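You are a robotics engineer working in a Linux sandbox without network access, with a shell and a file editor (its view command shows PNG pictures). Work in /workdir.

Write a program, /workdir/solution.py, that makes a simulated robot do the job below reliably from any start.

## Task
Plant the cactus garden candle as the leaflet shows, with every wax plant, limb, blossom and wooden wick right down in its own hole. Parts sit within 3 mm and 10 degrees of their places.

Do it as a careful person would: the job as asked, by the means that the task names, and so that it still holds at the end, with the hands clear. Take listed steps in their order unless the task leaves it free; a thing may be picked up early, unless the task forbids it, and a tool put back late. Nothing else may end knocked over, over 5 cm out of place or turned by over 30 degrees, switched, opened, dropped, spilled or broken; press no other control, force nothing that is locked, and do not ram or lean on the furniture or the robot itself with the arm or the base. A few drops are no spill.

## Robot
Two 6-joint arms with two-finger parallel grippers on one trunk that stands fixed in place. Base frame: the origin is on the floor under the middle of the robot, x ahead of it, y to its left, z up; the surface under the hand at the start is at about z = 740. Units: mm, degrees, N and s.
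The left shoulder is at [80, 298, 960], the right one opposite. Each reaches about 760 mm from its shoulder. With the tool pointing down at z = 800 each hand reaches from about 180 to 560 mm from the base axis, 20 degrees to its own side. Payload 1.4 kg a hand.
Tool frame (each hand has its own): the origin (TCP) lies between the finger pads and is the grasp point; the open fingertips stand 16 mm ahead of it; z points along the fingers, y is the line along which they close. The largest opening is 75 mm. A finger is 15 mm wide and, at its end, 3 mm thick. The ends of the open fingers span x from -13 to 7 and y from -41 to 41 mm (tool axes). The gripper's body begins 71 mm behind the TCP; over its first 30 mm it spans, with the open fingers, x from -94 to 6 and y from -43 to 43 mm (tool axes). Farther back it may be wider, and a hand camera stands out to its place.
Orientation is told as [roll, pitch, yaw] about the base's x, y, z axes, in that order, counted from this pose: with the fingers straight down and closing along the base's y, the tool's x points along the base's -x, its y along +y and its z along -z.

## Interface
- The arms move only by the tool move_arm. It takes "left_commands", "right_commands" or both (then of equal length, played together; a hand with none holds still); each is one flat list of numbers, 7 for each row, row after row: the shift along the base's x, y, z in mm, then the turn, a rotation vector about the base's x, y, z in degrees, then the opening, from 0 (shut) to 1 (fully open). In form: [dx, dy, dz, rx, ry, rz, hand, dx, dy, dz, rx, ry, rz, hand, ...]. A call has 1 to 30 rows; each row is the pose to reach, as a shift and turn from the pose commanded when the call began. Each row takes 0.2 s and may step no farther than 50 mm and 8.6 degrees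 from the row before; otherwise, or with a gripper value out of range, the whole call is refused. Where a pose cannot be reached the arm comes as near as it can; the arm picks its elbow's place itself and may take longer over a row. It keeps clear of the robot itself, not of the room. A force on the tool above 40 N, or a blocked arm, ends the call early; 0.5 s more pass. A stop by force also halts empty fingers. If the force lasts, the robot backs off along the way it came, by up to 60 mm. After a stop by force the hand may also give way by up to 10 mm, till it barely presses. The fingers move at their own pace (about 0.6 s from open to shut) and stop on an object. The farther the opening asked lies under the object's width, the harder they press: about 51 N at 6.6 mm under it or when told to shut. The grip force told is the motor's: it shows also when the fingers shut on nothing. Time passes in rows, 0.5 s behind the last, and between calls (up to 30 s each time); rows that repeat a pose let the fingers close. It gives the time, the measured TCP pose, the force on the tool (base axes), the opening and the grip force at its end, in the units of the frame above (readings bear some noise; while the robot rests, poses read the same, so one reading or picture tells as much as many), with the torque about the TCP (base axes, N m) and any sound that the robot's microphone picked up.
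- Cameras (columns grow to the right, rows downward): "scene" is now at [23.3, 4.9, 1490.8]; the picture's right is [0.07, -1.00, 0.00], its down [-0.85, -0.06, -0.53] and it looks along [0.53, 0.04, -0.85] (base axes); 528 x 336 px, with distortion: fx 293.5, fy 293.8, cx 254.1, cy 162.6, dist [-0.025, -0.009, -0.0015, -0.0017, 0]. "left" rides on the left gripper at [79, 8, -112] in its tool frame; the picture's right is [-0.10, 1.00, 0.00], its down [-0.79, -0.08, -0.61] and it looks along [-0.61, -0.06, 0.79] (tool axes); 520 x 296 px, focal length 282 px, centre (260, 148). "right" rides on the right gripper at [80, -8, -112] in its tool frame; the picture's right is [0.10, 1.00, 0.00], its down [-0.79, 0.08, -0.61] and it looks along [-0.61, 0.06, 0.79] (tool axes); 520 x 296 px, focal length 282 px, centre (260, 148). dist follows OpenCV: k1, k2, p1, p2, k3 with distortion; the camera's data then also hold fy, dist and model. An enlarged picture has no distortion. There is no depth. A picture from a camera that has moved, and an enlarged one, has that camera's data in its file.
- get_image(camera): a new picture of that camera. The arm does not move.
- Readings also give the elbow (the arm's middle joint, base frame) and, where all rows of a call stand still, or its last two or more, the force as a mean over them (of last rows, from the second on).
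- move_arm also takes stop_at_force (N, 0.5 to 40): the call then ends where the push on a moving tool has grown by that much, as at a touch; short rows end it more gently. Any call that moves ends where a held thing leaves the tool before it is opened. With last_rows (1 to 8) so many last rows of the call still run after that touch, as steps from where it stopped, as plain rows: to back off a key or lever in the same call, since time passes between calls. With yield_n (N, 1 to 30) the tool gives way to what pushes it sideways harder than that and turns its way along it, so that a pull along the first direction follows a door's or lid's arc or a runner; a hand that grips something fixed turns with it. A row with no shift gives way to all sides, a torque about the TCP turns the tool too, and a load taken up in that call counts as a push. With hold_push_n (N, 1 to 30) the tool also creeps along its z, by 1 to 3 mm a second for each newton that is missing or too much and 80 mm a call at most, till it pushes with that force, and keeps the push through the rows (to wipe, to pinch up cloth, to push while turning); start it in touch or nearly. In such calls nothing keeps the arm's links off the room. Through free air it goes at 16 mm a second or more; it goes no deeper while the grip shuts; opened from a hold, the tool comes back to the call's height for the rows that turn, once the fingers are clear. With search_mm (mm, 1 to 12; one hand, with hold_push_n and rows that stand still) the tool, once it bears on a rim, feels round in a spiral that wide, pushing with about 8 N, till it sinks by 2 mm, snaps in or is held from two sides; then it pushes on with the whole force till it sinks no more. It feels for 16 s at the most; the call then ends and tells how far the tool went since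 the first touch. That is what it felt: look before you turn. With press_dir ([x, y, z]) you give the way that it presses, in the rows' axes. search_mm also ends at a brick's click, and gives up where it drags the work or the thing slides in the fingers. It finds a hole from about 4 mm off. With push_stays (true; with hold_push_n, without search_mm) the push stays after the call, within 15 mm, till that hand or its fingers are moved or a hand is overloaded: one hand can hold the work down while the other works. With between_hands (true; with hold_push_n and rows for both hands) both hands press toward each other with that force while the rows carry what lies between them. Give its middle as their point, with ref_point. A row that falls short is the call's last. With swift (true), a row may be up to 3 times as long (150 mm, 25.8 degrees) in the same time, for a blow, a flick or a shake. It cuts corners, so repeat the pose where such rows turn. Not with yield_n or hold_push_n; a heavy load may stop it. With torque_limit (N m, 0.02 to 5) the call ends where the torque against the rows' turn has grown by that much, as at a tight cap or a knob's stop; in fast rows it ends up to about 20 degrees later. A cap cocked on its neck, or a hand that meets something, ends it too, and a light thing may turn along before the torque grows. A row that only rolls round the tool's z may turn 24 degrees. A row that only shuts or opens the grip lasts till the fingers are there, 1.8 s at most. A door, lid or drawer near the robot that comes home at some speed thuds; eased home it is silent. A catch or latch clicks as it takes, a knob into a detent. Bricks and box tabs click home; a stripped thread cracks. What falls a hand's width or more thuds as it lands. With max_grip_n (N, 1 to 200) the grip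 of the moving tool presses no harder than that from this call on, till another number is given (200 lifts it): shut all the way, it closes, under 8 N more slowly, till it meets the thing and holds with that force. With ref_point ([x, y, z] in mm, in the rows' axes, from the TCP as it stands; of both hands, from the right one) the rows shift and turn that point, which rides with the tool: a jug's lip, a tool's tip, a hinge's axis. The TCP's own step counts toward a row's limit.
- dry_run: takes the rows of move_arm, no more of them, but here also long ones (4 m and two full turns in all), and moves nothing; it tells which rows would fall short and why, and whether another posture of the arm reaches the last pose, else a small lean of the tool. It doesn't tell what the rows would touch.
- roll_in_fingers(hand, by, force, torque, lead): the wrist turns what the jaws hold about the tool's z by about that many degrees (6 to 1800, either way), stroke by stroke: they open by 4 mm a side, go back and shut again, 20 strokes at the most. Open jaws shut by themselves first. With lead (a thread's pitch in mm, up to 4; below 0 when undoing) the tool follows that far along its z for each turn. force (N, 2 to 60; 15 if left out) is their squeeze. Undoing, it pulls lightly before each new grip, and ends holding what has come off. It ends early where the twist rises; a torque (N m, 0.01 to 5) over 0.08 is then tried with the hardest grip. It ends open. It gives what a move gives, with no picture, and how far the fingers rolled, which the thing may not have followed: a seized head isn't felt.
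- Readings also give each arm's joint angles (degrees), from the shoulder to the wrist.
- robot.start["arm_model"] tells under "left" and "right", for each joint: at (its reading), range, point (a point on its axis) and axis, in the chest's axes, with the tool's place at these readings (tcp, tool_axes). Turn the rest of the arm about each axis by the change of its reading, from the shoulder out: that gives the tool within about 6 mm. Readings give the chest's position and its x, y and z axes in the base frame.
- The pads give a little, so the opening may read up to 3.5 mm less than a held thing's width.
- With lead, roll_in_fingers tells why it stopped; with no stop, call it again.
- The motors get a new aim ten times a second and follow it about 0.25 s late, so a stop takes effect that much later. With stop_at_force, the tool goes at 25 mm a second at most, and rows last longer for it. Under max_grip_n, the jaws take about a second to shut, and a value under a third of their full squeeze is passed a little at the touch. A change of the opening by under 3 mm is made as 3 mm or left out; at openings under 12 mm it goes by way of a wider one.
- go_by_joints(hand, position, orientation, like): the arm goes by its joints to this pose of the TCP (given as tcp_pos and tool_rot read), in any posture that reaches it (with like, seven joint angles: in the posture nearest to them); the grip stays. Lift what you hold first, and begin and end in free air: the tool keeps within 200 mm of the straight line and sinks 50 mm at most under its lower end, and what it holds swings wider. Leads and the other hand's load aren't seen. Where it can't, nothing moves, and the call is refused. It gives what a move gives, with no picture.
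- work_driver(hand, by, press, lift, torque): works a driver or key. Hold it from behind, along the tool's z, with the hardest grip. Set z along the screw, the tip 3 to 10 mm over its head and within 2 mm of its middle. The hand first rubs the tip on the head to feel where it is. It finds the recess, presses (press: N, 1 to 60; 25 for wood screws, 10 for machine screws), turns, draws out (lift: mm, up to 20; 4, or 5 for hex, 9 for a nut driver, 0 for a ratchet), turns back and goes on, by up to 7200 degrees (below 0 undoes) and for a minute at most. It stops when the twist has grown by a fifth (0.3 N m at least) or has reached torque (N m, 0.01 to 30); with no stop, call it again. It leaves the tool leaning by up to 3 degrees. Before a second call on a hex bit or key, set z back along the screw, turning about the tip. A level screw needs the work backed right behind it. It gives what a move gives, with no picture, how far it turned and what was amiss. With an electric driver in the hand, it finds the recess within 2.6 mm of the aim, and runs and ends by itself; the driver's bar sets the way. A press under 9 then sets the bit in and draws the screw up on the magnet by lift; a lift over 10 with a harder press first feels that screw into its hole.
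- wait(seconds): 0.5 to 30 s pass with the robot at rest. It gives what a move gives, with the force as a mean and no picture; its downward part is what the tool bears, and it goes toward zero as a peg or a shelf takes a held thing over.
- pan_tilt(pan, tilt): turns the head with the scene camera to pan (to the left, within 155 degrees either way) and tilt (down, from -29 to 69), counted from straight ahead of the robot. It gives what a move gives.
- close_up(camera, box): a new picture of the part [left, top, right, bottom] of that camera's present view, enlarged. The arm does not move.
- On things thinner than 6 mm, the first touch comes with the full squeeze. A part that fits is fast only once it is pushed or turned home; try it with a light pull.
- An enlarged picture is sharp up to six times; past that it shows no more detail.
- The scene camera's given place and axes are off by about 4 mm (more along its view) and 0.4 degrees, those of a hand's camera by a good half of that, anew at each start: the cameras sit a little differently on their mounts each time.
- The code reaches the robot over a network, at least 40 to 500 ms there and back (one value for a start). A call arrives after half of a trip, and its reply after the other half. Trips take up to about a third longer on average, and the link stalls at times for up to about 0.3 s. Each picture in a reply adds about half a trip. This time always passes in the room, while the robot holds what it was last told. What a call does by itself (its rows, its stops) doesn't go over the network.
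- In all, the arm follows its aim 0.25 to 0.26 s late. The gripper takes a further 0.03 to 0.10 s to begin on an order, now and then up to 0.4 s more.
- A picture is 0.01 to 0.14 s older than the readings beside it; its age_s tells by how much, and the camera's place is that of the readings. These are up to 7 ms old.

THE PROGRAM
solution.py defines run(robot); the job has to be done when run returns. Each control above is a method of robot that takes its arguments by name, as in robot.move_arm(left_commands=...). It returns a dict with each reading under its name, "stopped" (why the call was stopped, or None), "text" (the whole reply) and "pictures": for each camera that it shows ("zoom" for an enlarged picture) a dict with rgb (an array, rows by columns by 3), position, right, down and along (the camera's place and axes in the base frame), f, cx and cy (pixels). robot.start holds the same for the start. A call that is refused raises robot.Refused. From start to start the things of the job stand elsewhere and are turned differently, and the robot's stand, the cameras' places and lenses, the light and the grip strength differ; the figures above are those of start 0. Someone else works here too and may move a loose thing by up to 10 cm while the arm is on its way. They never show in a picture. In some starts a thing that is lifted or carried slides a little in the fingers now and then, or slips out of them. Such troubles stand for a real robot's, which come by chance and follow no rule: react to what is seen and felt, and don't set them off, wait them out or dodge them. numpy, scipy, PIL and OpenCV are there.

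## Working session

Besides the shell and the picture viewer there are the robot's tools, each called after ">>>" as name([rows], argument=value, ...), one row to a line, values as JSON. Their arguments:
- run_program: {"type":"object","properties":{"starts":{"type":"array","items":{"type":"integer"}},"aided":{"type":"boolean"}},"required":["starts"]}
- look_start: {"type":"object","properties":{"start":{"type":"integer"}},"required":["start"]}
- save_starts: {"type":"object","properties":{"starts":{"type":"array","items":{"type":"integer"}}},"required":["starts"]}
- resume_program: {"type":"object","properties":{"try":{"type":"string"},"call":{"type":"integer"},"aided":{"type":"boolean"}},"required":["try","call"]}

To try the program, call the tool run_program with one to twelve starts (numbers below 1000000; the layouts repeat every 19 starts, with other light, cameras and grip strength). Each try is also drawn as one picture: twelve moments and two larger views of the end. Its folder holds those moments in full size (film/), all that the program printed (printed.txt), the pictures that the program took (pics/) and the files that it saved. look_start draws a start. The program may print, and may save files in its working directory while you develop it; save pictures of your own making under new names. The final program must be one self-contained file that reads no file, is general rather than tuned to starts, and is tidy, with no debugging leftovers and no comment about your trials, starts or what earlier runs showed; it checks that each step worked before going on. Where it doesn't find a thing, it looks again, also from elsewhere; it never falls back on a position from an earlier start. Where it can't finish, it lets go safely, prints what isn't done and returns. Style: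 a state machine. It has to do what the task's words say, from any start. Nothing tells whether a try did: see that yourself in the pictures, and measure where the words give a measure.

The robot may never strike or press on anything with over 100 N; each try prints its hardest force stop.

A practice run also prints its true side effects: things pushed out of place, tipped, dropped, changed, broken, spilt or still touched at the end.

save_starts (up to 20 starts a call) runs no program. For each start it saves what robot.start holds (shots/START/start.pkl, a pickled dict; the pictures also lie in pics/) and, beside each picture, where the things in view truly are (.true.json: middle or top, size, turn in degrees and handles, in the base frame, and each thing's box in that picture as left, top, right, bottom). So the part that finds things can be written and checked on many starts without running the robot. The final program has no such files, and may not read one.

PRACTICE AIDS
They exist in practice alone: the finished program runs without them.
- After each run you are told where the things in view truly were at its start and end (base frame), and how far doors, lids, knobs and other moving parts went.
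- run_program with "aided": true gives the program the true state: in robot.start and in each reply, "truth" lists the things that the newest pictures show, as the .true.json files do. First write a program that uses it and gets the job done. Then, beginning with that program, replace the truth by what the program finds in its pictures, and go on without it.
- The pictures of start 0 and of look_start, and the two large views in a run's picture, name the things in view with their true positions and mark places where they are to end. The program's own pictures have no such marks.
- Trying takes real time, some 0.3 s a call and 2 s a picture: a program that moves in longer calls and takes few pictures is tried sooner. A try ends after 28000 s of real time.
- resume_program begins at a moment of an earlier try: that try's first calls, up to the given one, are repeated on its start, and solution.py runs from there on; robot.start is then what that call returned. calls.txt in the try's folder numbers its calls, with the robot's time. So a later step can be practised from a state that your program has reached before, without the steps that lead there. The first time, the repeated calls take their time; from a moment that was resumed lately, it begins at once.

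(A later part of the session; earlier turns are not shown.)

```bash
cd /workdir; ls; ls runs/065_start119; cat runs/065_start119/printed.txt; wc -l src/*.py solution.py
```

```text
build.sh
mont.py
old
pics
runs
shots
show.py
solution.py
src
start0
tmp
calls.txt
film
film.png
pics
printed.txt
solution.py
green large barrel: planted
green trunk: planted
lime large pad: planted
brown wick: it is not seen to sit in its hole
brown wick: planted
teal small barrel: planted
purple leafy rosette: planted
green plump rosette: planted
red rose: planted
blue plump rosette: planted
white pale rosette: planted
green arm: planted
green arm: planted
lime small pad: planted
lime small pad: it has not gone into its hole
lime small pad: it is not seen in the fingers
lime small pad: it is not seen in the fingers
lime small pad: it is not seen in the fingers
yellow blossom: planted
pink blossom: planted
orange blossom: planted
lime small pad: the left arm did not get through: stopped in row 10 (left hand): the held thing left the tool; the commanded pose is now the measured one
lime small pad: the right arm did not get through: stopped in row 6 (right hand): the held thing left the tool; the commanded pose is now the measured one
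Not done: the lime small pad is not planted.
    21 src/00_head.py
   122 src/10_kin.py
    21 src/20_board.py
   112 src/25_shapes.py
    36 src/26_gripper.py
   141 src/28_terrain.py
   229 src/30_view.py
   426 src/35_fit.py
   419 src/50_robot.py
   384 src/60_room.py
    92 src/65_grasps.py
   243 src/70_plan.py
    45 src/75_goals.py
   307 src/80_job.py
    45 src/dev1.py
    33 src/dev2.py
    51 src/dev3.py
   124 src/dev4.py
    36 src/dev5.py
     5 src/head.py
   119 src/kin.py
  2598 solution.py
  5609 total
```

```bash
cd /workdir; cat src/80_job.py
```

```text
# How many troubles are put up with: in one hold of a part, over one goal, and in all.
MISSES, ATTEMPTS, PATIENCE = 7, 12, 80
# Pushes in newtons and sways in millimetres with which a peg finds its hole, and then goes down in it.
SEEKING = (1.5, 0), (0.8, 2.5), (0.8, 4), (1.0, 5.5)
SINKING = (1.5, 0), (1.5, 0), (1.5, 2), (2.5, 3)


def peg_length(part):
    return -SOLIDS[part.kind][0].corners[:, 2].min()


class Job:
    """The state machine. Each state is a method that gives the next one.

    A part goes pick, check_hold, plan_on, (hand_over,) line_up, insert, release; set_down ends a hold that
    leads nowhere. take_stock and choose come between the parts, and recover follows on every Trouble.
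    """

    def __init__(self, robot):
        self.room, self.goals = Room(robot), leaflet_goals()
        self.goal, self.part, self.way, self.grasp = None, None, None, None
        self.ready, self.inspected = False, False
        self.plans, self.misses, self.troubles = 0, 0, 0

    def run(self):
        state = self.get_ready
        while state and self.troubles < PATIENCE + 4:
            try:
                state = state()
            except (Trouble, self.room.link.robot.Refused, ValueError, cv2.error) as trouble:
                print(f"{self.part or 'Getting ready'}: {trouble}")
                self.troubles += 1 if self.ready else PATIENCE // 4
                state = self.recover
        for goal in self.goals:
            if not goal.part:
                print(f"Not done: the {goal.name} is not planted.")

    # -- states
    def get_ready(self):
        for hand in self.room.hands:
            hand.grip(FULL_OPENING)
            hand.travel([PARKING[hand.name]])
        self.room.find_board()
        for hand in self.room.hands:
            self.room.calibrate(hand)
            self.room.go(hand, PARKING[hand.name])
        self.ready = True
        return self.take_stock

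    def take_stock(self):
        self.room.park()
        self.room.audit()
        self.room.sockets = [(goal.name, goal.poses()[0][0]) for goal in self.goals if goal.carrier and goal.ready()]
        self.room.survey()
        for goal in self.goals:
            if goal.part and not goal.holds(goal.part.pose, 6, 20):
                goal.part = None
            if not goal.part:
                goal.part = next((part for part in self.candidates(goal) if goal.holds(part.pose, 2, 7)), None)
        return self.choose

    def choose(self):
        waiting = [goal for goal in self.goals if not goal.part and goal.ready() and goal.failures < ATTEMPTS]
        if self.troubles >= PATIENCE or self.inspected and not waiting:
            return self.finish
        if not waiting:
            return self.inspect
        self.goal = min(waiting, key=lambda goal: (goal.step, goal.failures // 3))
        for plan in (Planner.from_rest, Planner.rescue):
            ways = [(plan(self.planner(part)), part) for part in self.candidates(self.goal)]
            self.way, self.part = min(ways, key=lambda entry: entry[0].cost, default=(Way(), None))
            if self.way.hand:
                return self.pick
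        self.goal.failures += 3
        for part in self.candidates(self.goal):
            part.doubtful = True
        return self.take_stock

    def pick(self):
        self.plans, self.misses, self.inspected = 0, 0, False
        self.seize(self.way.hand, self.way.grasp, self.way.width)
        self.withdraw()
        return self.check_hold

    def check_hold(self):
        hand = self.holder()
        hand.grip(0)
        if hand.slipped():
            raise Trouble("it has slipped")
        for movers, shift, turn, least in (([], 1.2, 3, 0.04), ([hand.other], 2, 7, 0)):
            if self.refit_held(self.room.observe(self.part.points(), self.part, movers), shift, turn, least=least):
                return self.plan_on
        self.misses += 1
        raise Trouble("it is not seen in the fingers")

    def plan_on(self):
        hand, planner, self.way = self.holder(), self.planner(self.part), Way()
        self.plans += 1
        if self.plans < 8 and self.misses < 4:
            self.way = planner.from_hand(hand, self.grasp)
        if not self.way.hand:
            self.goal.failures += 1
            self.way = planner.to_stand(hand) if self.plans < 12 else Way()
        if not self.way.hand:
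            return self.set_down
        return self.hand_over if self.way.target is None else self.line_up

    def hand_over(self):
        giver = self.holder()
        self.room.go(giver, self.way.meeting)
        self.seize(giver.other, self.way.next_grasp, self.way.next_width)
        self.let_go(giver)
        return self.check_hold

    def line_up(self):
        hand, planned = self.holder(), self.holder().hold
        self.room.go(hand, hand.solve(self.tool_over(LIFT))[0])
        hand.creep(self.tool_over(peg_length(self.part) + 9), 6 * UP, fresh=True)
        views = []
        for _ in range(4):
            views += self.look_at_seat([hand.other], views)
            self.find_seat(views)
            if sum(view.hand is hand.other and view.slack < 1 for view in views) > 1:
                break
        if not self.refit_held(views, 1.8, 3, pegs=True):
            raise Trouble("it is not seen over its hole")
        if same_place(self.part.kind, hand.hold, planned, 6, 8):
            return self.insert
        self.withdraw()
        return self.plan_on

    def insert(self):
        hand, seat, peg = self.holder(), self.way.target, peg_length(self.part)
        for _ in range(3):
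            if np.linalg.norm(hand.creep(self.tool_over(peg + 3), 6 * UP)[:2]) < 0.9:
                break
        hand.creep_on(self.tool_over(peg - 2))
        for force, sway in SEEKING[self.part.kind == "wick":]:
            hand.press(self.tool_over(np.clip(self.height(), peg - 2, peg)), seat[:3, 3], force, sway)
            if self.height() < peg - 3:
                break
        for force, sway in SINKING if self.height() < peg - 1.5 else ():
            hand.press(self.tool_over(max(self.height() - 4, 0)), seat[:3, 3], force, sway)
            if self.height() < 1.6 or np.linalg.norm(self.part.pose[:2, 3] - seat[:2, 3]) > 3.5:
                break
        hand.press(self.tool_over(max(self.height(), 0)), seat[:3, 3], 0.5)
        seen = abs(self.height()) < 5.5 and any(self.refit_held(self.look_at_seat(movers), 1.2, 3)
                                                for movers in ([], [hand.other]))
        if not same_place(self.part.kind, self.part.pose, seat, 5.5 if seen else 2.8, 15):
            self.withdraw()
            raise Trouble("it has not gone into its hole")
        return self.release

    def release(self):
        self.let_go(self.holder())
        if not self.room.sits(self.part, self.way.target):
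            raise Trouble("it is not seen to sit in its hole")
        if self.goal.holds(self.part.pose, 3, 10):
            self.goal.part = self.part
            print(f"{self.part}: planted")
        else:
            self.goal.failures += 0.5
        return self.take_stock

    def set_down(self):
        hand = self.holder()
        self.way = self.planner(self.part).laying(hand)
        self.room.go(hand, hand.solve(self.tool_over(LIFT))[0])
        hand.creep(self.tool_over(6), 6 * UP, fresh=True)
        hand.creep_on(self.tool_over(-1))
        self.let_go(hand)
        self.part.doubtful = True
        return self.take_stock

    def inspect(self):
        self.inspected = True
        self.room.observe(np.array([0, 0, WAX + 20]) + CROSS * [50, 110, 20], None, self.room.hands, 30)
        for goal in self.goals:
            if goal.part and not self.room.sits(goal.part, goal.part.pose):
                goal.part, goal.failures = None, goal.failures + 1
        return self.take_stock

    def finish(self):
        self.room.park()

    def recover(self):
        if not self.ready:
            return self.get_ready if self.troubles < PATIENCE else None
        if self.goal:
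            self.goal.failures += 1
        self.misses += 1
        self.room.link.call("wait", seconds=1.0)
        hand = self.holder()
        if hand and hand.slipped():
            self.misses = MISSES
            if hand.tool()[2, 3] < RIM + 15 or hand.read("finger_gap") < 1.2 and self.part.kind != "wick":
                self.part.pose = None
                self.let_go(hand)
        for hand in sorted(self.room.hands, key=lambda hand: hand.part is not None):
            if hand.room(hand.joints()[None], self.room.terrain())[0] < 2:
                self.withdraw() if hand.part else self.let_go(hand)
        if not self.holder():
            return self.take_stock
        return self.check_hold if self.misses < MISSES and self.troubles < PATIENCE else self.set_down

    # -- what the states share
    def holder(self):
        return next((hand for hand in self.room.hands if hand.part), None)

    def candidates(self, goal):
        planted = [other.part for other in self.goals]
        return [part for part in self.room.lying() if str(part) == goal.name and part not in planted]

    def planner(self, part):
        return Planner(self.room, part, self.goal.poses(), int(self.goal.failures))

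    def tool_over(self, height):
        return shifted(self.way.target, height * UP) @ inverse(self.holder().hold)

    def height(self):
        return self.part.pose[2, 3] - self.way.target[2, 3]

    def look_at_seat(self, movers, before=()):
        points = np.vstack([self.part.points(), apply(self.way.target, np.repeat(CROSS * [25, 25, 0], 4, axis=0))])
        peg = apply(self.part.pose, [(0, 0, -depth) for depth in (3, 5, 7, 9)])
        mouth = apply(self.way.target, 4 * CROSS[[0, 1, 3, 4]] + UP)
        return self.room.observe(points, self.part, movers, 18, np.vstack([peg, mouth]), before)

    def find_seat(self, views):
        """Mends the views by the hole, or the views and the seat by the part that it is on."""
        X = self.way.target[:3, 3]
        if not self.goal.carrier or not self.goal.holds(self.way.target, 3, 10):
            for view in views:
                if view.slack > 0.7:
                    miss = find_hole(view, PEGS[self.part.kind], self.way.target, self.part.body())
                    if miss is not None:
                        view.mend(miss, 0.4)
        else:
            carrier = self.goal.carrier.part
            before = carrier.pose
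            carrier.doubtful = not self.room.refit(carrier, views, 0.3, np.array([1, 1, 2]),
                                                   about=frame(p=before[:3, 3]), loose=False)
            if carrier.doubtful:
                self.misses += 1
                raise Trouble(f"the {carrier} is not seen")
            self.way.target = shifted(self.way.target, apply(carrier.pose @ inverse(before), X) - X)

    def refit_held(self, views, shift, turn, **options):
        hand = self.holder()
        about = frame(hand.tool()[:3, :3], apply(hand.tool(), [0, 0, 8]))
        slack = min([view.slack for view in views if view.hand is hand], default=2.0)
        return self.room.refit(self.part, views, np.array([shift, slack + 0.5, shift]), np.array([0.4, 1, 0.4]) * turn,
                               4 + 0.8 * turn, about, **options)

    def seize(self, hand, grasp, width):
        """Closes a hand on the part, unless that is not seen where it was thought to be."""
        room, part, before = self.room, self.part, self.part.pose
        hand.grip(opened(width, TAKING))
        room.go(hand, hand.solve(backed(part.pose @ grasp, STANDOFF))[0])
        tool = part.pose @ grasp
        start = -10 * tool[:3, 2]
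        hand.creep(backed(tool, STANDOFF - 10), start, fresh=True)
        views = room.observe(part.points(), part)
        found = self.refit_held(views, 1.2, 2.5) if hand.other.part else room.refit(part, views, np.array([1, 1, 0.5]), 1.5)
        if not found or not same_place(part.kind, part.pose, before, 7, 12):
            hand.glide(start)
            part.doubtful = not hand.other.part
            raise Trouble("it is not seen before the fingers")
        tool = frame(tool[:3, :3], (part.pose @ grasp)[:3, 3])
        for _ in range(3):
            if np.linalg.norm(hand.creep(tool, start)) < 1.5:
                break
        force = SHARED_GRIP_FORCE if hand.other.part and part.kind in PETALLED else GRIP_FORCE
        if hand.other.part:
            hand.other.grip(0, force=force)
        hand.grip(0, force=force)
        hand.width = width
        if hand.slipped() or hand.read("finger_gap") > width + 2.5:
            self.let_go(hand)
            part.doubtful = not hand.other.part
            raise Trouble("the fingers have not closed on it")
        self.grasp = inverse(part.pose) @ tool
        hand.part, hand.hold = part, inverse(self.grasp)
        hand.carry()

    def withdraw(self):
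        if not self.holder().withdraw(self.room.terrain()):
            self.let_go(self.holder())
            self.part.doubtful = True
            raise Trouble("it sticks")

    def let_go(self, hand):
        """Opens a hand as far as there is room, also among the part's own branches, and draws it back along its fingers."""
        openings = np.maximum(opened(hand.width, np.array([LEAVING, 5.5, 8, 11, 15])), hand.opening)
        clear = hand.room(np.array([hand.joints()] * len(openings)), self.room.terrain(), 0, openings) > 0
        openings = openings[max(np.argmin(np.append(clear, False)) - 1, 0)::-1]
        body = hand.part.body() if hand.part and hand.part.pose is not None else []
        tiers = room_from(apply(hand.tool(), gripper_points(hand.name, openings)[0]), 0, body)
        hand.part = None
        hand.grip(openings[tiers.argmax()])
        hand.glide(-STANDOFF * hand.tool()[:3, 2])


def run(robot):
    Job(robot).run()
```

```bash
cd /workdir; cat src/70_plan.py; cat src/65_grasps.py
```

```text
# ----------------------------------------------------------------- planning
BY_SEAT, BY_HANDOVER, DEAD_END = 3.5, 4.5, 30.0


def strain(q, margin):
    """The cost of postures that come near the ends of the joints."""
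    bend = np.abs(q[..., 4])
    costs = (14 - margin).clip(0) / 5 + (8 - margin).clip(0) + (bend - 55).clip(0) / 15
    return np.where((margin > 3) & (bend < 78), costs, np.inf)


@dataclass(eq=False)
class Way:
    """How a part gets on from a grasp: into a hole, or at the joints `meeting` into a grasp of the other hand."""
    cost: float = np.inf
    hand: Hand = None
    grasp: np.ndarray = None
    width: float = 0.0
    target: np.ndarray = None
    meeting: np.ndarray = None
    next_grasp: np.ndarray = None
    next_width: float = 0.0


def cheapest(ways):
    return min(ways, key=lambda way: way.cost, default=Way())


class Planner:
    """Finds the cheapest way of one part to one of some poses, each of which has a cost of its own.

    After failures the costs of the grasps are shuffled, so that other ones get their turn.
    """

    def __init__(self, room, part, goals, failures):
        self.room, self.part, self.goals = room, part, goals
        self.terrain, self.spins, grasps = room.terrain(part), spins_of(part.kind), grasps_of(part.kind)
        self.chance = np.random.default_rng(failures)
        self.grasps = grasps.dearer(min(1.5 * failures, 6) * self.chance.random(len(grasps)) ** 0.5)

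    def access(self, hand, pose, grasps, more):
        """The cost of each grasp on the part at a pose, with the way in and out, and the part's best spin for it."""
        poses = pose @ self.spins
        tools, openings = poses @ grasps.tools[:, None], opened(grasps.widths, more)
        costs = strain(*hand.solve(tools))
        g, s = np.nonzero(np.isfinite(costs))
        for rows in np.array_split(np.arange(len(g)), len(g) // 1500 + 1):
            points, needs = gripper_points(hand.name, openings[g[rows]])
            costs[g[rows], s[rows]] += CRAMP[self.terrain.room(apply(tools[g[rows], s[rows]], points), needs)]
        costs += 0.004 * np.abs(hand.solve(tools)[0][..., 4:]).sum(-1)
        costs[np.argsort(np.argsort(costs, axis=1), axis=1) > 2] = np.inf
        for distance, rise in ((STANDOFF, 0), (0, LIFT), (0, 0), (14, 0), (0, 12)):
            g, s = np.nonzero(np.isfinite(costs))
            q, margin = hand.solve(shifted(backed(tools[g, s], distance), rise * UP))
            tiers = hand.room(q, self.terrain, 0, (openings if distance else (grasps.widths - 2).clip(0))[g], [])
            costs[g, s] += 0.15 * (strain(q, margin) + CRAMP[tiers]) + 0.5 * (8 - margin).clip(0)
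        return costs.min(1), poses[costs.argmin(1)]

    def placing(self, hand, grasps, targets):
        """The cost of putting the part down from each grasp, and the pose to put it in."""
        best, poses = np.full(len(grasps), np.inf), np.zeros((len(grasps), 4, 4))
        for target, extra in targets:
            costs, spun = self.access(hand, shifted(target, 1.5 * UP), grasps, LEAVING)
            better = costs + extra < best
            best[better], poses[better] = costs[better] + extra, shifted(spun[better], -1.5 * UP)
        return best, poses

    def picking(self, hand, pose, grasps):
        """The grasps that can take the part from a pose, turned as they have to be."""
        costs, spun = self.access(hand, pose, grasps, TAKING)
        return Grasps(inverse(pose) @ spun @ grasps.tools, grasps.widths, grasps.costs).dearer(costs)

    def finishing(self, hand, targets):
        return self.grasps.dearer(self.placing(hand, self.grasps, targets)[0])

    def free_stands(self):
        return [seat for seat in SEATS[self.part.kind] if seat[2, 3] < WAX and self.room.fits(self.part, seat)]

    def stopovers(self):
        """Seats from which the part can be taken to its goal, with the cost of that."""
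        last = {hand: self.finishing(hand, self.goals) for hand in self.room.hands}
        seats = [seat for seat in self.free_stands()
                 if self.part not in self.room.lying() or not same_place(self.part.kind, seat, self.part.pose, 6, 30)]
        seats.sort(key=lambda seat: max(apart(seat, self.room.link.base @ hand.root)[0] for hand in last))
        costs = [min(self.picking(hand, seat, grasps).costs.min(initial=np.inf) for hand, grasps in last.items())
                 for seat in seats[:6]]
        return [(seat, cost + BY_SEAT) for seat, cost in zip(seats, costs) if cost < np.inf]

    def direct(self, hand, held, targets):
        costs, poses = self.placing(hand, held, targets)
        if not np.isfinite(costs).any():
            return Way()
        k = (costs + held.costs).argmin()
        return Way(costs[k] + held.costs[k], hand, held.tools[k], held.widths[k], poses[k])

    def pairs(self, giver, held, taken):
        """Pairs of grasps that leave each other room, cheapest first: their cost, their numbers, and the second one as spun."""
        chance = np.random.default_rng(0)
        i, j = (np.argsort(grasps.costs + chance.random(len(grasps)))[:600] for grasps in (held, taken))
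        axes = self.spins[:, :3, :3] @ taken.tools[j, None, :3, 2:3]
        rank = np.empty((len(i), *axes.shape[:2]), np.float32)
        for row, k in zip(rank, i):
            cos = axes[..., 0] @ held.tools[k, :3, 2]
            row[:] = (held.costs[k] + taken.costs[j, None] + 3 * chance.random(cos.shape, np.float32)
                      + np.where(cos < 0.55, 2 * cos.clip(0), np.inf))
        count = min(6000, rank.size - 1)
        a, b, s = np.nonzero(rank < np.partition(rank, count, axis=None)[count] + 1e-4)
        i, j, spun = i[a], j[b], self.spins[s] @ taken.tools[j[b]]
        tiers = np.full(len(i), TIERS)
        for one, two in ((0, TAKING), (TAKING, 0)):
            sides = [(giver.name, held.tools[i], held.widths[i] + one), (giver.other.name, spun, taken.widths[j] + two)]
            for (name, tools, openings), (other, frames, gap) in (sides, sides[::-1]):
                for rows in np.array_split(np.flatnonzero(tiers), 6):
                    points, needs = gripper_points(name, openings[rows])
                    X = apply(inverse(frames[rows]) @ tools[rows], points)
                    tiers[rows] = np.minimum(tiers[rows], room_from_gripper(X, np.maximum(needs, 2), other, gap[rows]))
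        costs = held.costs[i] + taken.costs[j] + 1.3 * CRAMP[tiers]
        return [(costs[k], i[k], j[k], spun[k]) for k in np.argsort(costs) if tiers[k]]

    def postures(self, hand):
        """Joints and tool frames with which a hand can offer a part in front of the trough."""
        turns = tool_turn(*(grid.ravel() for grid in np.meshgrid(
            np.arange(-150, 151, 15), np.arange(5, 111, 13), np.arange(-180, 180, 20))))
        places = apply(self.room.link.base, [(x, y, z) for x, z in ((370, 910), (430, 850), (470, 900)) for y in (-70, 0, 70)])
        tools = frame(turns[:, None], places).reshape(-1, 4, 4)
        q, margin = hand.solve(tools)
        costs = np.where(margin > 8, strain(q, margin) + fall_risk(tools[:, :3, 3]) / 25, np.inf)
        good = np.isfinite(costs)
        costs = costs[good] - 0.2 * np.minimum(hand.marks_in_view(tools[good] @ hand.mount), 3)
        return q[good], tools[good], costs

    def meeting(self, giver, postures, grasp, width, next_grasp, next_width):
        """The cost and the giver's joints of the best posture for a handover."""
        q, tools, costs = postures
        taker, poses = giver.other, tools @ inverse(grasp)
        (at, margin), (before, spare) = (taker.solve(backed(poses @ next_grasp, distance)) for distance in (0, STANDOFF))
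        away, rest = giver.solve(backed(tools, STANDOFF))
        costs = costs + strain(at, margin - 4) + 0.3 * strain(before, spare - 2) + 0.3 * strain(away, rest)
        best = np.argsort(costs)[:min(120, np.isfinite(costs).sum())]
        for hand, joints, gap in ((giver, q, width), (taker, at, next_width),
                                  (taker, before, next_width), (giver, away, width)):
            best = best[hand.room(joints[best], self.terrain, 5, opened(gap, TAKING), []) > 1]
        best = best[self.terrain.room(apply(poses[best], PART_CLOUDS[self.part.kind].points), 5) > 2]
        costs[best] -= 0.3 * np.minimum(taker.marks_in_view(taker.cameras(before[best])), 3)
        for k in best[np.argsort(costs[best])][:8]:
            if all(hand.room(joints[k:k + 1], self.terrain, 5, gap, list(zip(LINKS, hand.other.frames(others[k]))))[0] > 1
                   for hand, joints, others, gap in ((taker, at, q, next_width), (giver, q, at, width))):
                return costs[k] + 1.5, q[k]
        return np.inf, None

    def handovers(self, giver, held, taken, count):
        """The cheapest ways to pass the part from some grasps of a hand to some of the other one."""
        if not len(held) or not len(taken):
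            return []
        ways, postures, tried = [], self.postures(giver), []
        for cost, i, j, spun in self.pairs(giver, held, taken):
            offset = inverse(held.tools[i]) @ spun
            key = np.r_[offset[:3, :3].ravel(), held.tools[i, 2, :3] * (count > 10)]
            if tried and np.linalg.norm(tried - key, axis=1).min() < 0.25:
                continue
            tried.append(key)
            more, q = self.meeting(giver, postures, held.tools[i], held.widths[i], spun, taken.widths[j])
            if q is not None:
                ways.append(Way(cost + more + BY_HANDOVER, giver, held.tools[i], held.widths[i],
                                meeting=q, next_grasp=spun, next_width=taken.widths[j]))
            if len(ways) == count or len(tried) == 150:
                break
        return ways

    def best(self, sources):
        """The cheapest way from some grasps of each hand, trying the roundabout ones only if they can pay."""
        sources = {hand: held for hand, held in sources.items() if len(held)}
        least = min((held.costs.min() for held in sources.values()), default=np.inf)
        way, targets = cheapest(self.direct(hand, held, self.goals) for hand, held in sources.items()), self.goals
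        if way.cost > least + BY_SEAT + 2:
            targets = self.goals + self.stopovers()
            way = cheapest([way] + [self.direct(hand, held, targets[len(self.goals):]) for hand, held in sources.items()])
        if way.cost > least + BY_HANDOVER + 4:
            way = cheapest([way] + [found for hand, held in sources.items()
                                    for found in self.handovers(hand, held, self.finishing(hand.other, targets), 6)])
        if way.cost > least + 2 * BY_HANDOVER + 6:
            for hand, held in sources.items():
                back = self.handovers(hand.other, self.grasps, self.finishing(hand, targets), 40)
                between = Grasps([w.grasp for w in back], [w.width for w in back], [w.cost for w in back])
                way = cheapest([way] + self.handovers(hand, held, between, 6))
        return way

    def from_rest(self):
        return self.best({hand: self.picking(hand, self.part.pose, self.grasps) for hand in self.room.hands})

    def from_hand(self, hand, planned):
        """The way on from the grasp as it is seen, or else as it was planned, if that is much the same."""
        near = same_place(self.part.kind, hand.hold, inverse(planned), 4, 8)
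        grasps = Grasps([inverse(hand.hold), planned], [hand.width] * 2, [0, 3 if near else np.inf])
        return self.best({hand: grasps.dearer(0)})

    def to_stand(self, hand):
        """The way to put a held part back into a free stand."""
        return self.direct(hand, Grasps([inverse(hand.hold)], [hand.width], [0]), [(seat, 0) for seat in self.free_stands()])

    def rescue(self):
        """A way to take a part that has no usual way, if need be with the fingers brushing the ground."""
        pose, sources = self.part.pose, {}
        for hand in self.room.hands:
            found = []
            for _ in range(8):
                grasps = odd_grasps(self.part.kind, pose, self.chance)
                grasps = grasps.dearer(strain(*hand.solve(pose @ grasps.tools)))
                for distance, give in ((0, 4), (0, 2), (0, 0), (14, 2), (STANDOFF, 0)):
                    q, margin = hand.solve(shifted(backed(pose @ grasps.tools, distance), give * UP))
                    tiers = np.concatenate([hand.room(q[rows], self.terrain, 0, opened(grasps.widths[rows], TAKING), [])
                                            for rows in np.array_split(np.arange(len(q)), len(q) // 1000 + 1)])
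                    cramp = CRAMP[tiers].clip(0, np.inf if distance or give == 4 else 4)
                    grasps = grasps.dearer(np.where(margin > 0, cramp * (0.3 if distance else 1), np.inf))
                grasps = fitting(self.part.kind, grasps)
                found += zip(grasps.tools, grasps.widths, grasps.costs)
            if found:
                sources[hand] = Grasps(*zip(*sorted(found, key=lambda entry: entry[2])[:300]))
        takings = [Way(held.costs[0] + DEAD_END, hand, held.tools[0], held.widths[0]) for hand, held in sources.items()]
        return cheapest(takings + [self.best(sources)])

    def laying(self, hand):
        """The way to lay a held part down on a free spot in front of the trough, as low as it will lie."""
        R = tool_turn(*(grid.ravel() for grid in np.meshgrid(
            np.arange(-60, 61, 15), np.arange(0, 81, 10), np.arange(-110, 111, 20))))
        load = apply(hand.hold, PART_CLOUDS[self.part.kind].points) @ R.transpose(0, 2, 1)
        middles, gap = R @ apply(hand.hold, MIDDLES[self.part.kind]), opened(hand.width, LEAVING)
        lowest = np.minimum(load[..., 2].min(1), (R[:, 2] @ gripper_points(hand.name, gap)[0].T).min(1) - 4)
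        heights = middles[:, 2] - lowest
        ways = []
        for spot in [(x, y, BOARD) for x in (-150, -115) for y in range(-150, 151, 50)]:
            tools = frame(R, spot - np.c_[middles[:, :2], lowest])
            crowded = ground_at(spot + 15 * np.mgrid[-3:4, -3:4, :1].reshape(3, -1).T, self.terrain.heights) > BOARD
            costs = strain(*hand.solve(tools)) + heights / 3 + crowded.sum() + (lowest < load[..., 2].min(1) - 3) * 3
            best = np.argsort(costs)[:60]
            for way in (6 * UP, LIFT * UP, -STANDOFF * R[best, :, 2]):
                q, margin = hand.solve(shifted(tools[best], way))
                costs[best] += 0.3 * strain(q, margin) + CRAMP[hand.room(q, self.terrain, 0, gap, [])]
            k = best[costs[best].argmin()]
            ways.append(Way(costs[k], hand, target=tools[k] @ hand.hold))
        return cheapest(ways)


# ------------------------------------------------------------------- grasps
def pinch(z, width, flaw=0.0, yaw=90, tilt=0, x=0.0):
    """A place on a part where the fingers can close: its middle, its line, its width, and what speaks against it."""
    return np.array([x, 0, z]), (axis_turn(2, yaw) @ axis_turn(1, tilt))[:, 0], width, flaw


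PEG_PINCH = pinch(-4.5, 6, 1.5)
PINCHES = {
    "large barrel": [pinch(15.5, 49.5, abs(tilt) / 15, tilt=tilt) for tilt in (0, -20, 20, -40, 40)] + [PEG_PINCH],
    "small barrel": [pinch(11.5, 37.2, abs(tilt) / 15, tilt=tilt) for tilt in (0, -20, 20, -40, 40)] + [PEG_PINCH],
    "trunk": ([pinch(z, 25.4, abs(z - 45) / 30, yaw) for z in (7, 12, 28, 42, 51, 56, 63, 71) for yaw in range(0, 180, 30)]
              + [pinch(z, 53.2, 0.8, 0, x=x) for x, z in ((-14, 21), (14, 49))]
              + [pinch(z, 17, 2, yaw, x=x) for x, z in ((-32, 34), (32, 46)) for yaw in range(0, 180, 45)]),
    "large pad": [pinch(z, 14) for z in (18, 31, 44)] + [pinch(z, 48, 0.6, 0) for z in (30, 42)],
    "small pad": ([pinch(z, 10.4, abs(z - 17) / 12, x=0.31 * z) for z in (10, 17, 25)]
                  + [pinch(z, 24, 2.5, 0, 15, 0.31 * z) for z in (15, 20)]),
    "wick": [pinch(z, width, flaw, yaw) for z in (-6, 0, 6, 12, 18) for width, flaw, yaw in ((2, 0, 90), (12, 0.8, 0))],
    "arm": [pinch(z, 17, abs(z - 14) / 15) for z in (6, 13, 19)] + [PEG_PINCH],
    "blossom": [pinch(4.5, 22.5), pinch(5.5, 22.5, 0.4), PEG_PINCH],
    "leafy rosette": [pinch(7.5, 31), PEG_PINCH],
    "pale rosette": [pinch(7.5, 31), PEG_PINCH],
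    "plump rosette": [pinch(6.5, 31), PEG_PINCH],
    "rose": [pinch(9.5, 31), PEG_PINCH],
}
# Where a pinch may lie on the finger pads, as x and z of the tool, and what speaks against it.
BITES = [(-1, 7, 0.0), (0, 10, 0.4), (1.5, 11.5, 1.1), (2.5, 12.5, 2.2)]
TAKING, LEAVING, LEAST_OPENING = 7.0, 3.5, 13.0
CRAMP = np.array([np.inf, 2.5, 1.2, 0.5, 0.0])


def opened(width, more):
    return np.clip(width + more, LEAST_OPENING, FULL_OPENING)


def backed(tools, distance):
    return shifted(tools, -distance * tools[..., :3, 2])


def spins_of(kind):
    return SPINS[36 if SYMMETRY[kind] == 36 else 1]


class Grasps:
    """Frames of the tool in a part's frame, each with the width between the fingers and a cost."""

    def __init__(self, tools, widths, costs):
        self.tools, self.widths, self.costs = np.array(tools), np.array(widths, float), np.array(costs, float)

    def __len__(self):
        return len(self.costs)

    def dearer(self, more):
        """Those that are still possible with some more cost."""
        costs = self.costs + more
        return Grasps(*(values[np.isfinite(costs)] for values in (self.tools, self.widths, costs)))


def fitting(kind, grasps):
    """The grasps in which the gripper keeps clear of the part itself, also on its way in."""
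    clear, body = np.ones(len(grasps), bool), [(solid, np.eye(4)) for solid in SOLIDS[kind]]
    for more, distance in ((3, 0), (TAKING, 8), (TAKING, 16), (TAKING, 26)):
        for rows in np.array_split(np.flatnonzero(clear), len(clear) // 500 + 1):
            points, _ = gripper_points("left", grasps.widths[rows] + more)
            clear[rows] = room_from(apply(backed(grasps.tools[rows], distance), points), 0, body) > 0
    return grasps.dearer(np.where(clear, 0, np.inf))


@cache
def grasps_of(kind):
    """All usual grasps of a kind of part, apart from the turns of a round one about its axis."""
    found = []
    for middle, line, width, flaw in PINCHES[kind]:
        for y in (line,) if SYMMETRY[kind] == 36 else (line, -line):
            z = unit(y * y[2] - UP)
            turns = np.column_stack([np.cross(y, z), y, z]) @ axis_turn(1, np.arange(0, 360, 7.5))
            found += [(frame(R, middle - R @ [x, 0, depth]), width, flaw + risk)
                      for R in turns for x, depth, risk in BITES[:2 if SIZES[kind] > 70 else None]]
    return fitting(kind, Grasps(*zip(*found)))


def odd_grasps(kind, pose, chance, count=60000):
    """Grasps at random near the pinches of a part at a pose: askew, off their middles, and out to the fingers' ends."""
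    k = chance.integers(len(PINCHES[kind]), size=count)
    middles, lines, widths, flaws = (np.array(values)[k] for values in zip(*PINCHES[kind]))
    heading, lean, roll, depth, off = chance.uniform((-90, 0, -130, 7, -3), (90, 75, 130, 14.5, 3), (count, 5)).T
    R = pose[:3, :3].T @ tool_turn(heading, lean, roll)
    cos = np.abs(np.einsum("ni,sij,nj->ns", R[..., 1], spins_of(kind)[:, :3, :3], lines, optimize=True)).max(1)
    skew = np.degrees(np.arccos(cos.clip(0, 1)))
    tools = frame(R, middles + np.outer(off, UP) - R[..., 0] * (depth[:, None] / 2 - 4.5) - R[..., 2] * depth[:, None])
    return Grasps(tools, widths, flaws).dearer(np.where(skew < 25, skew / 8 + np.abs(off) / 2 + (depth / 3.5 - 2) ** 2, np.inf))
```

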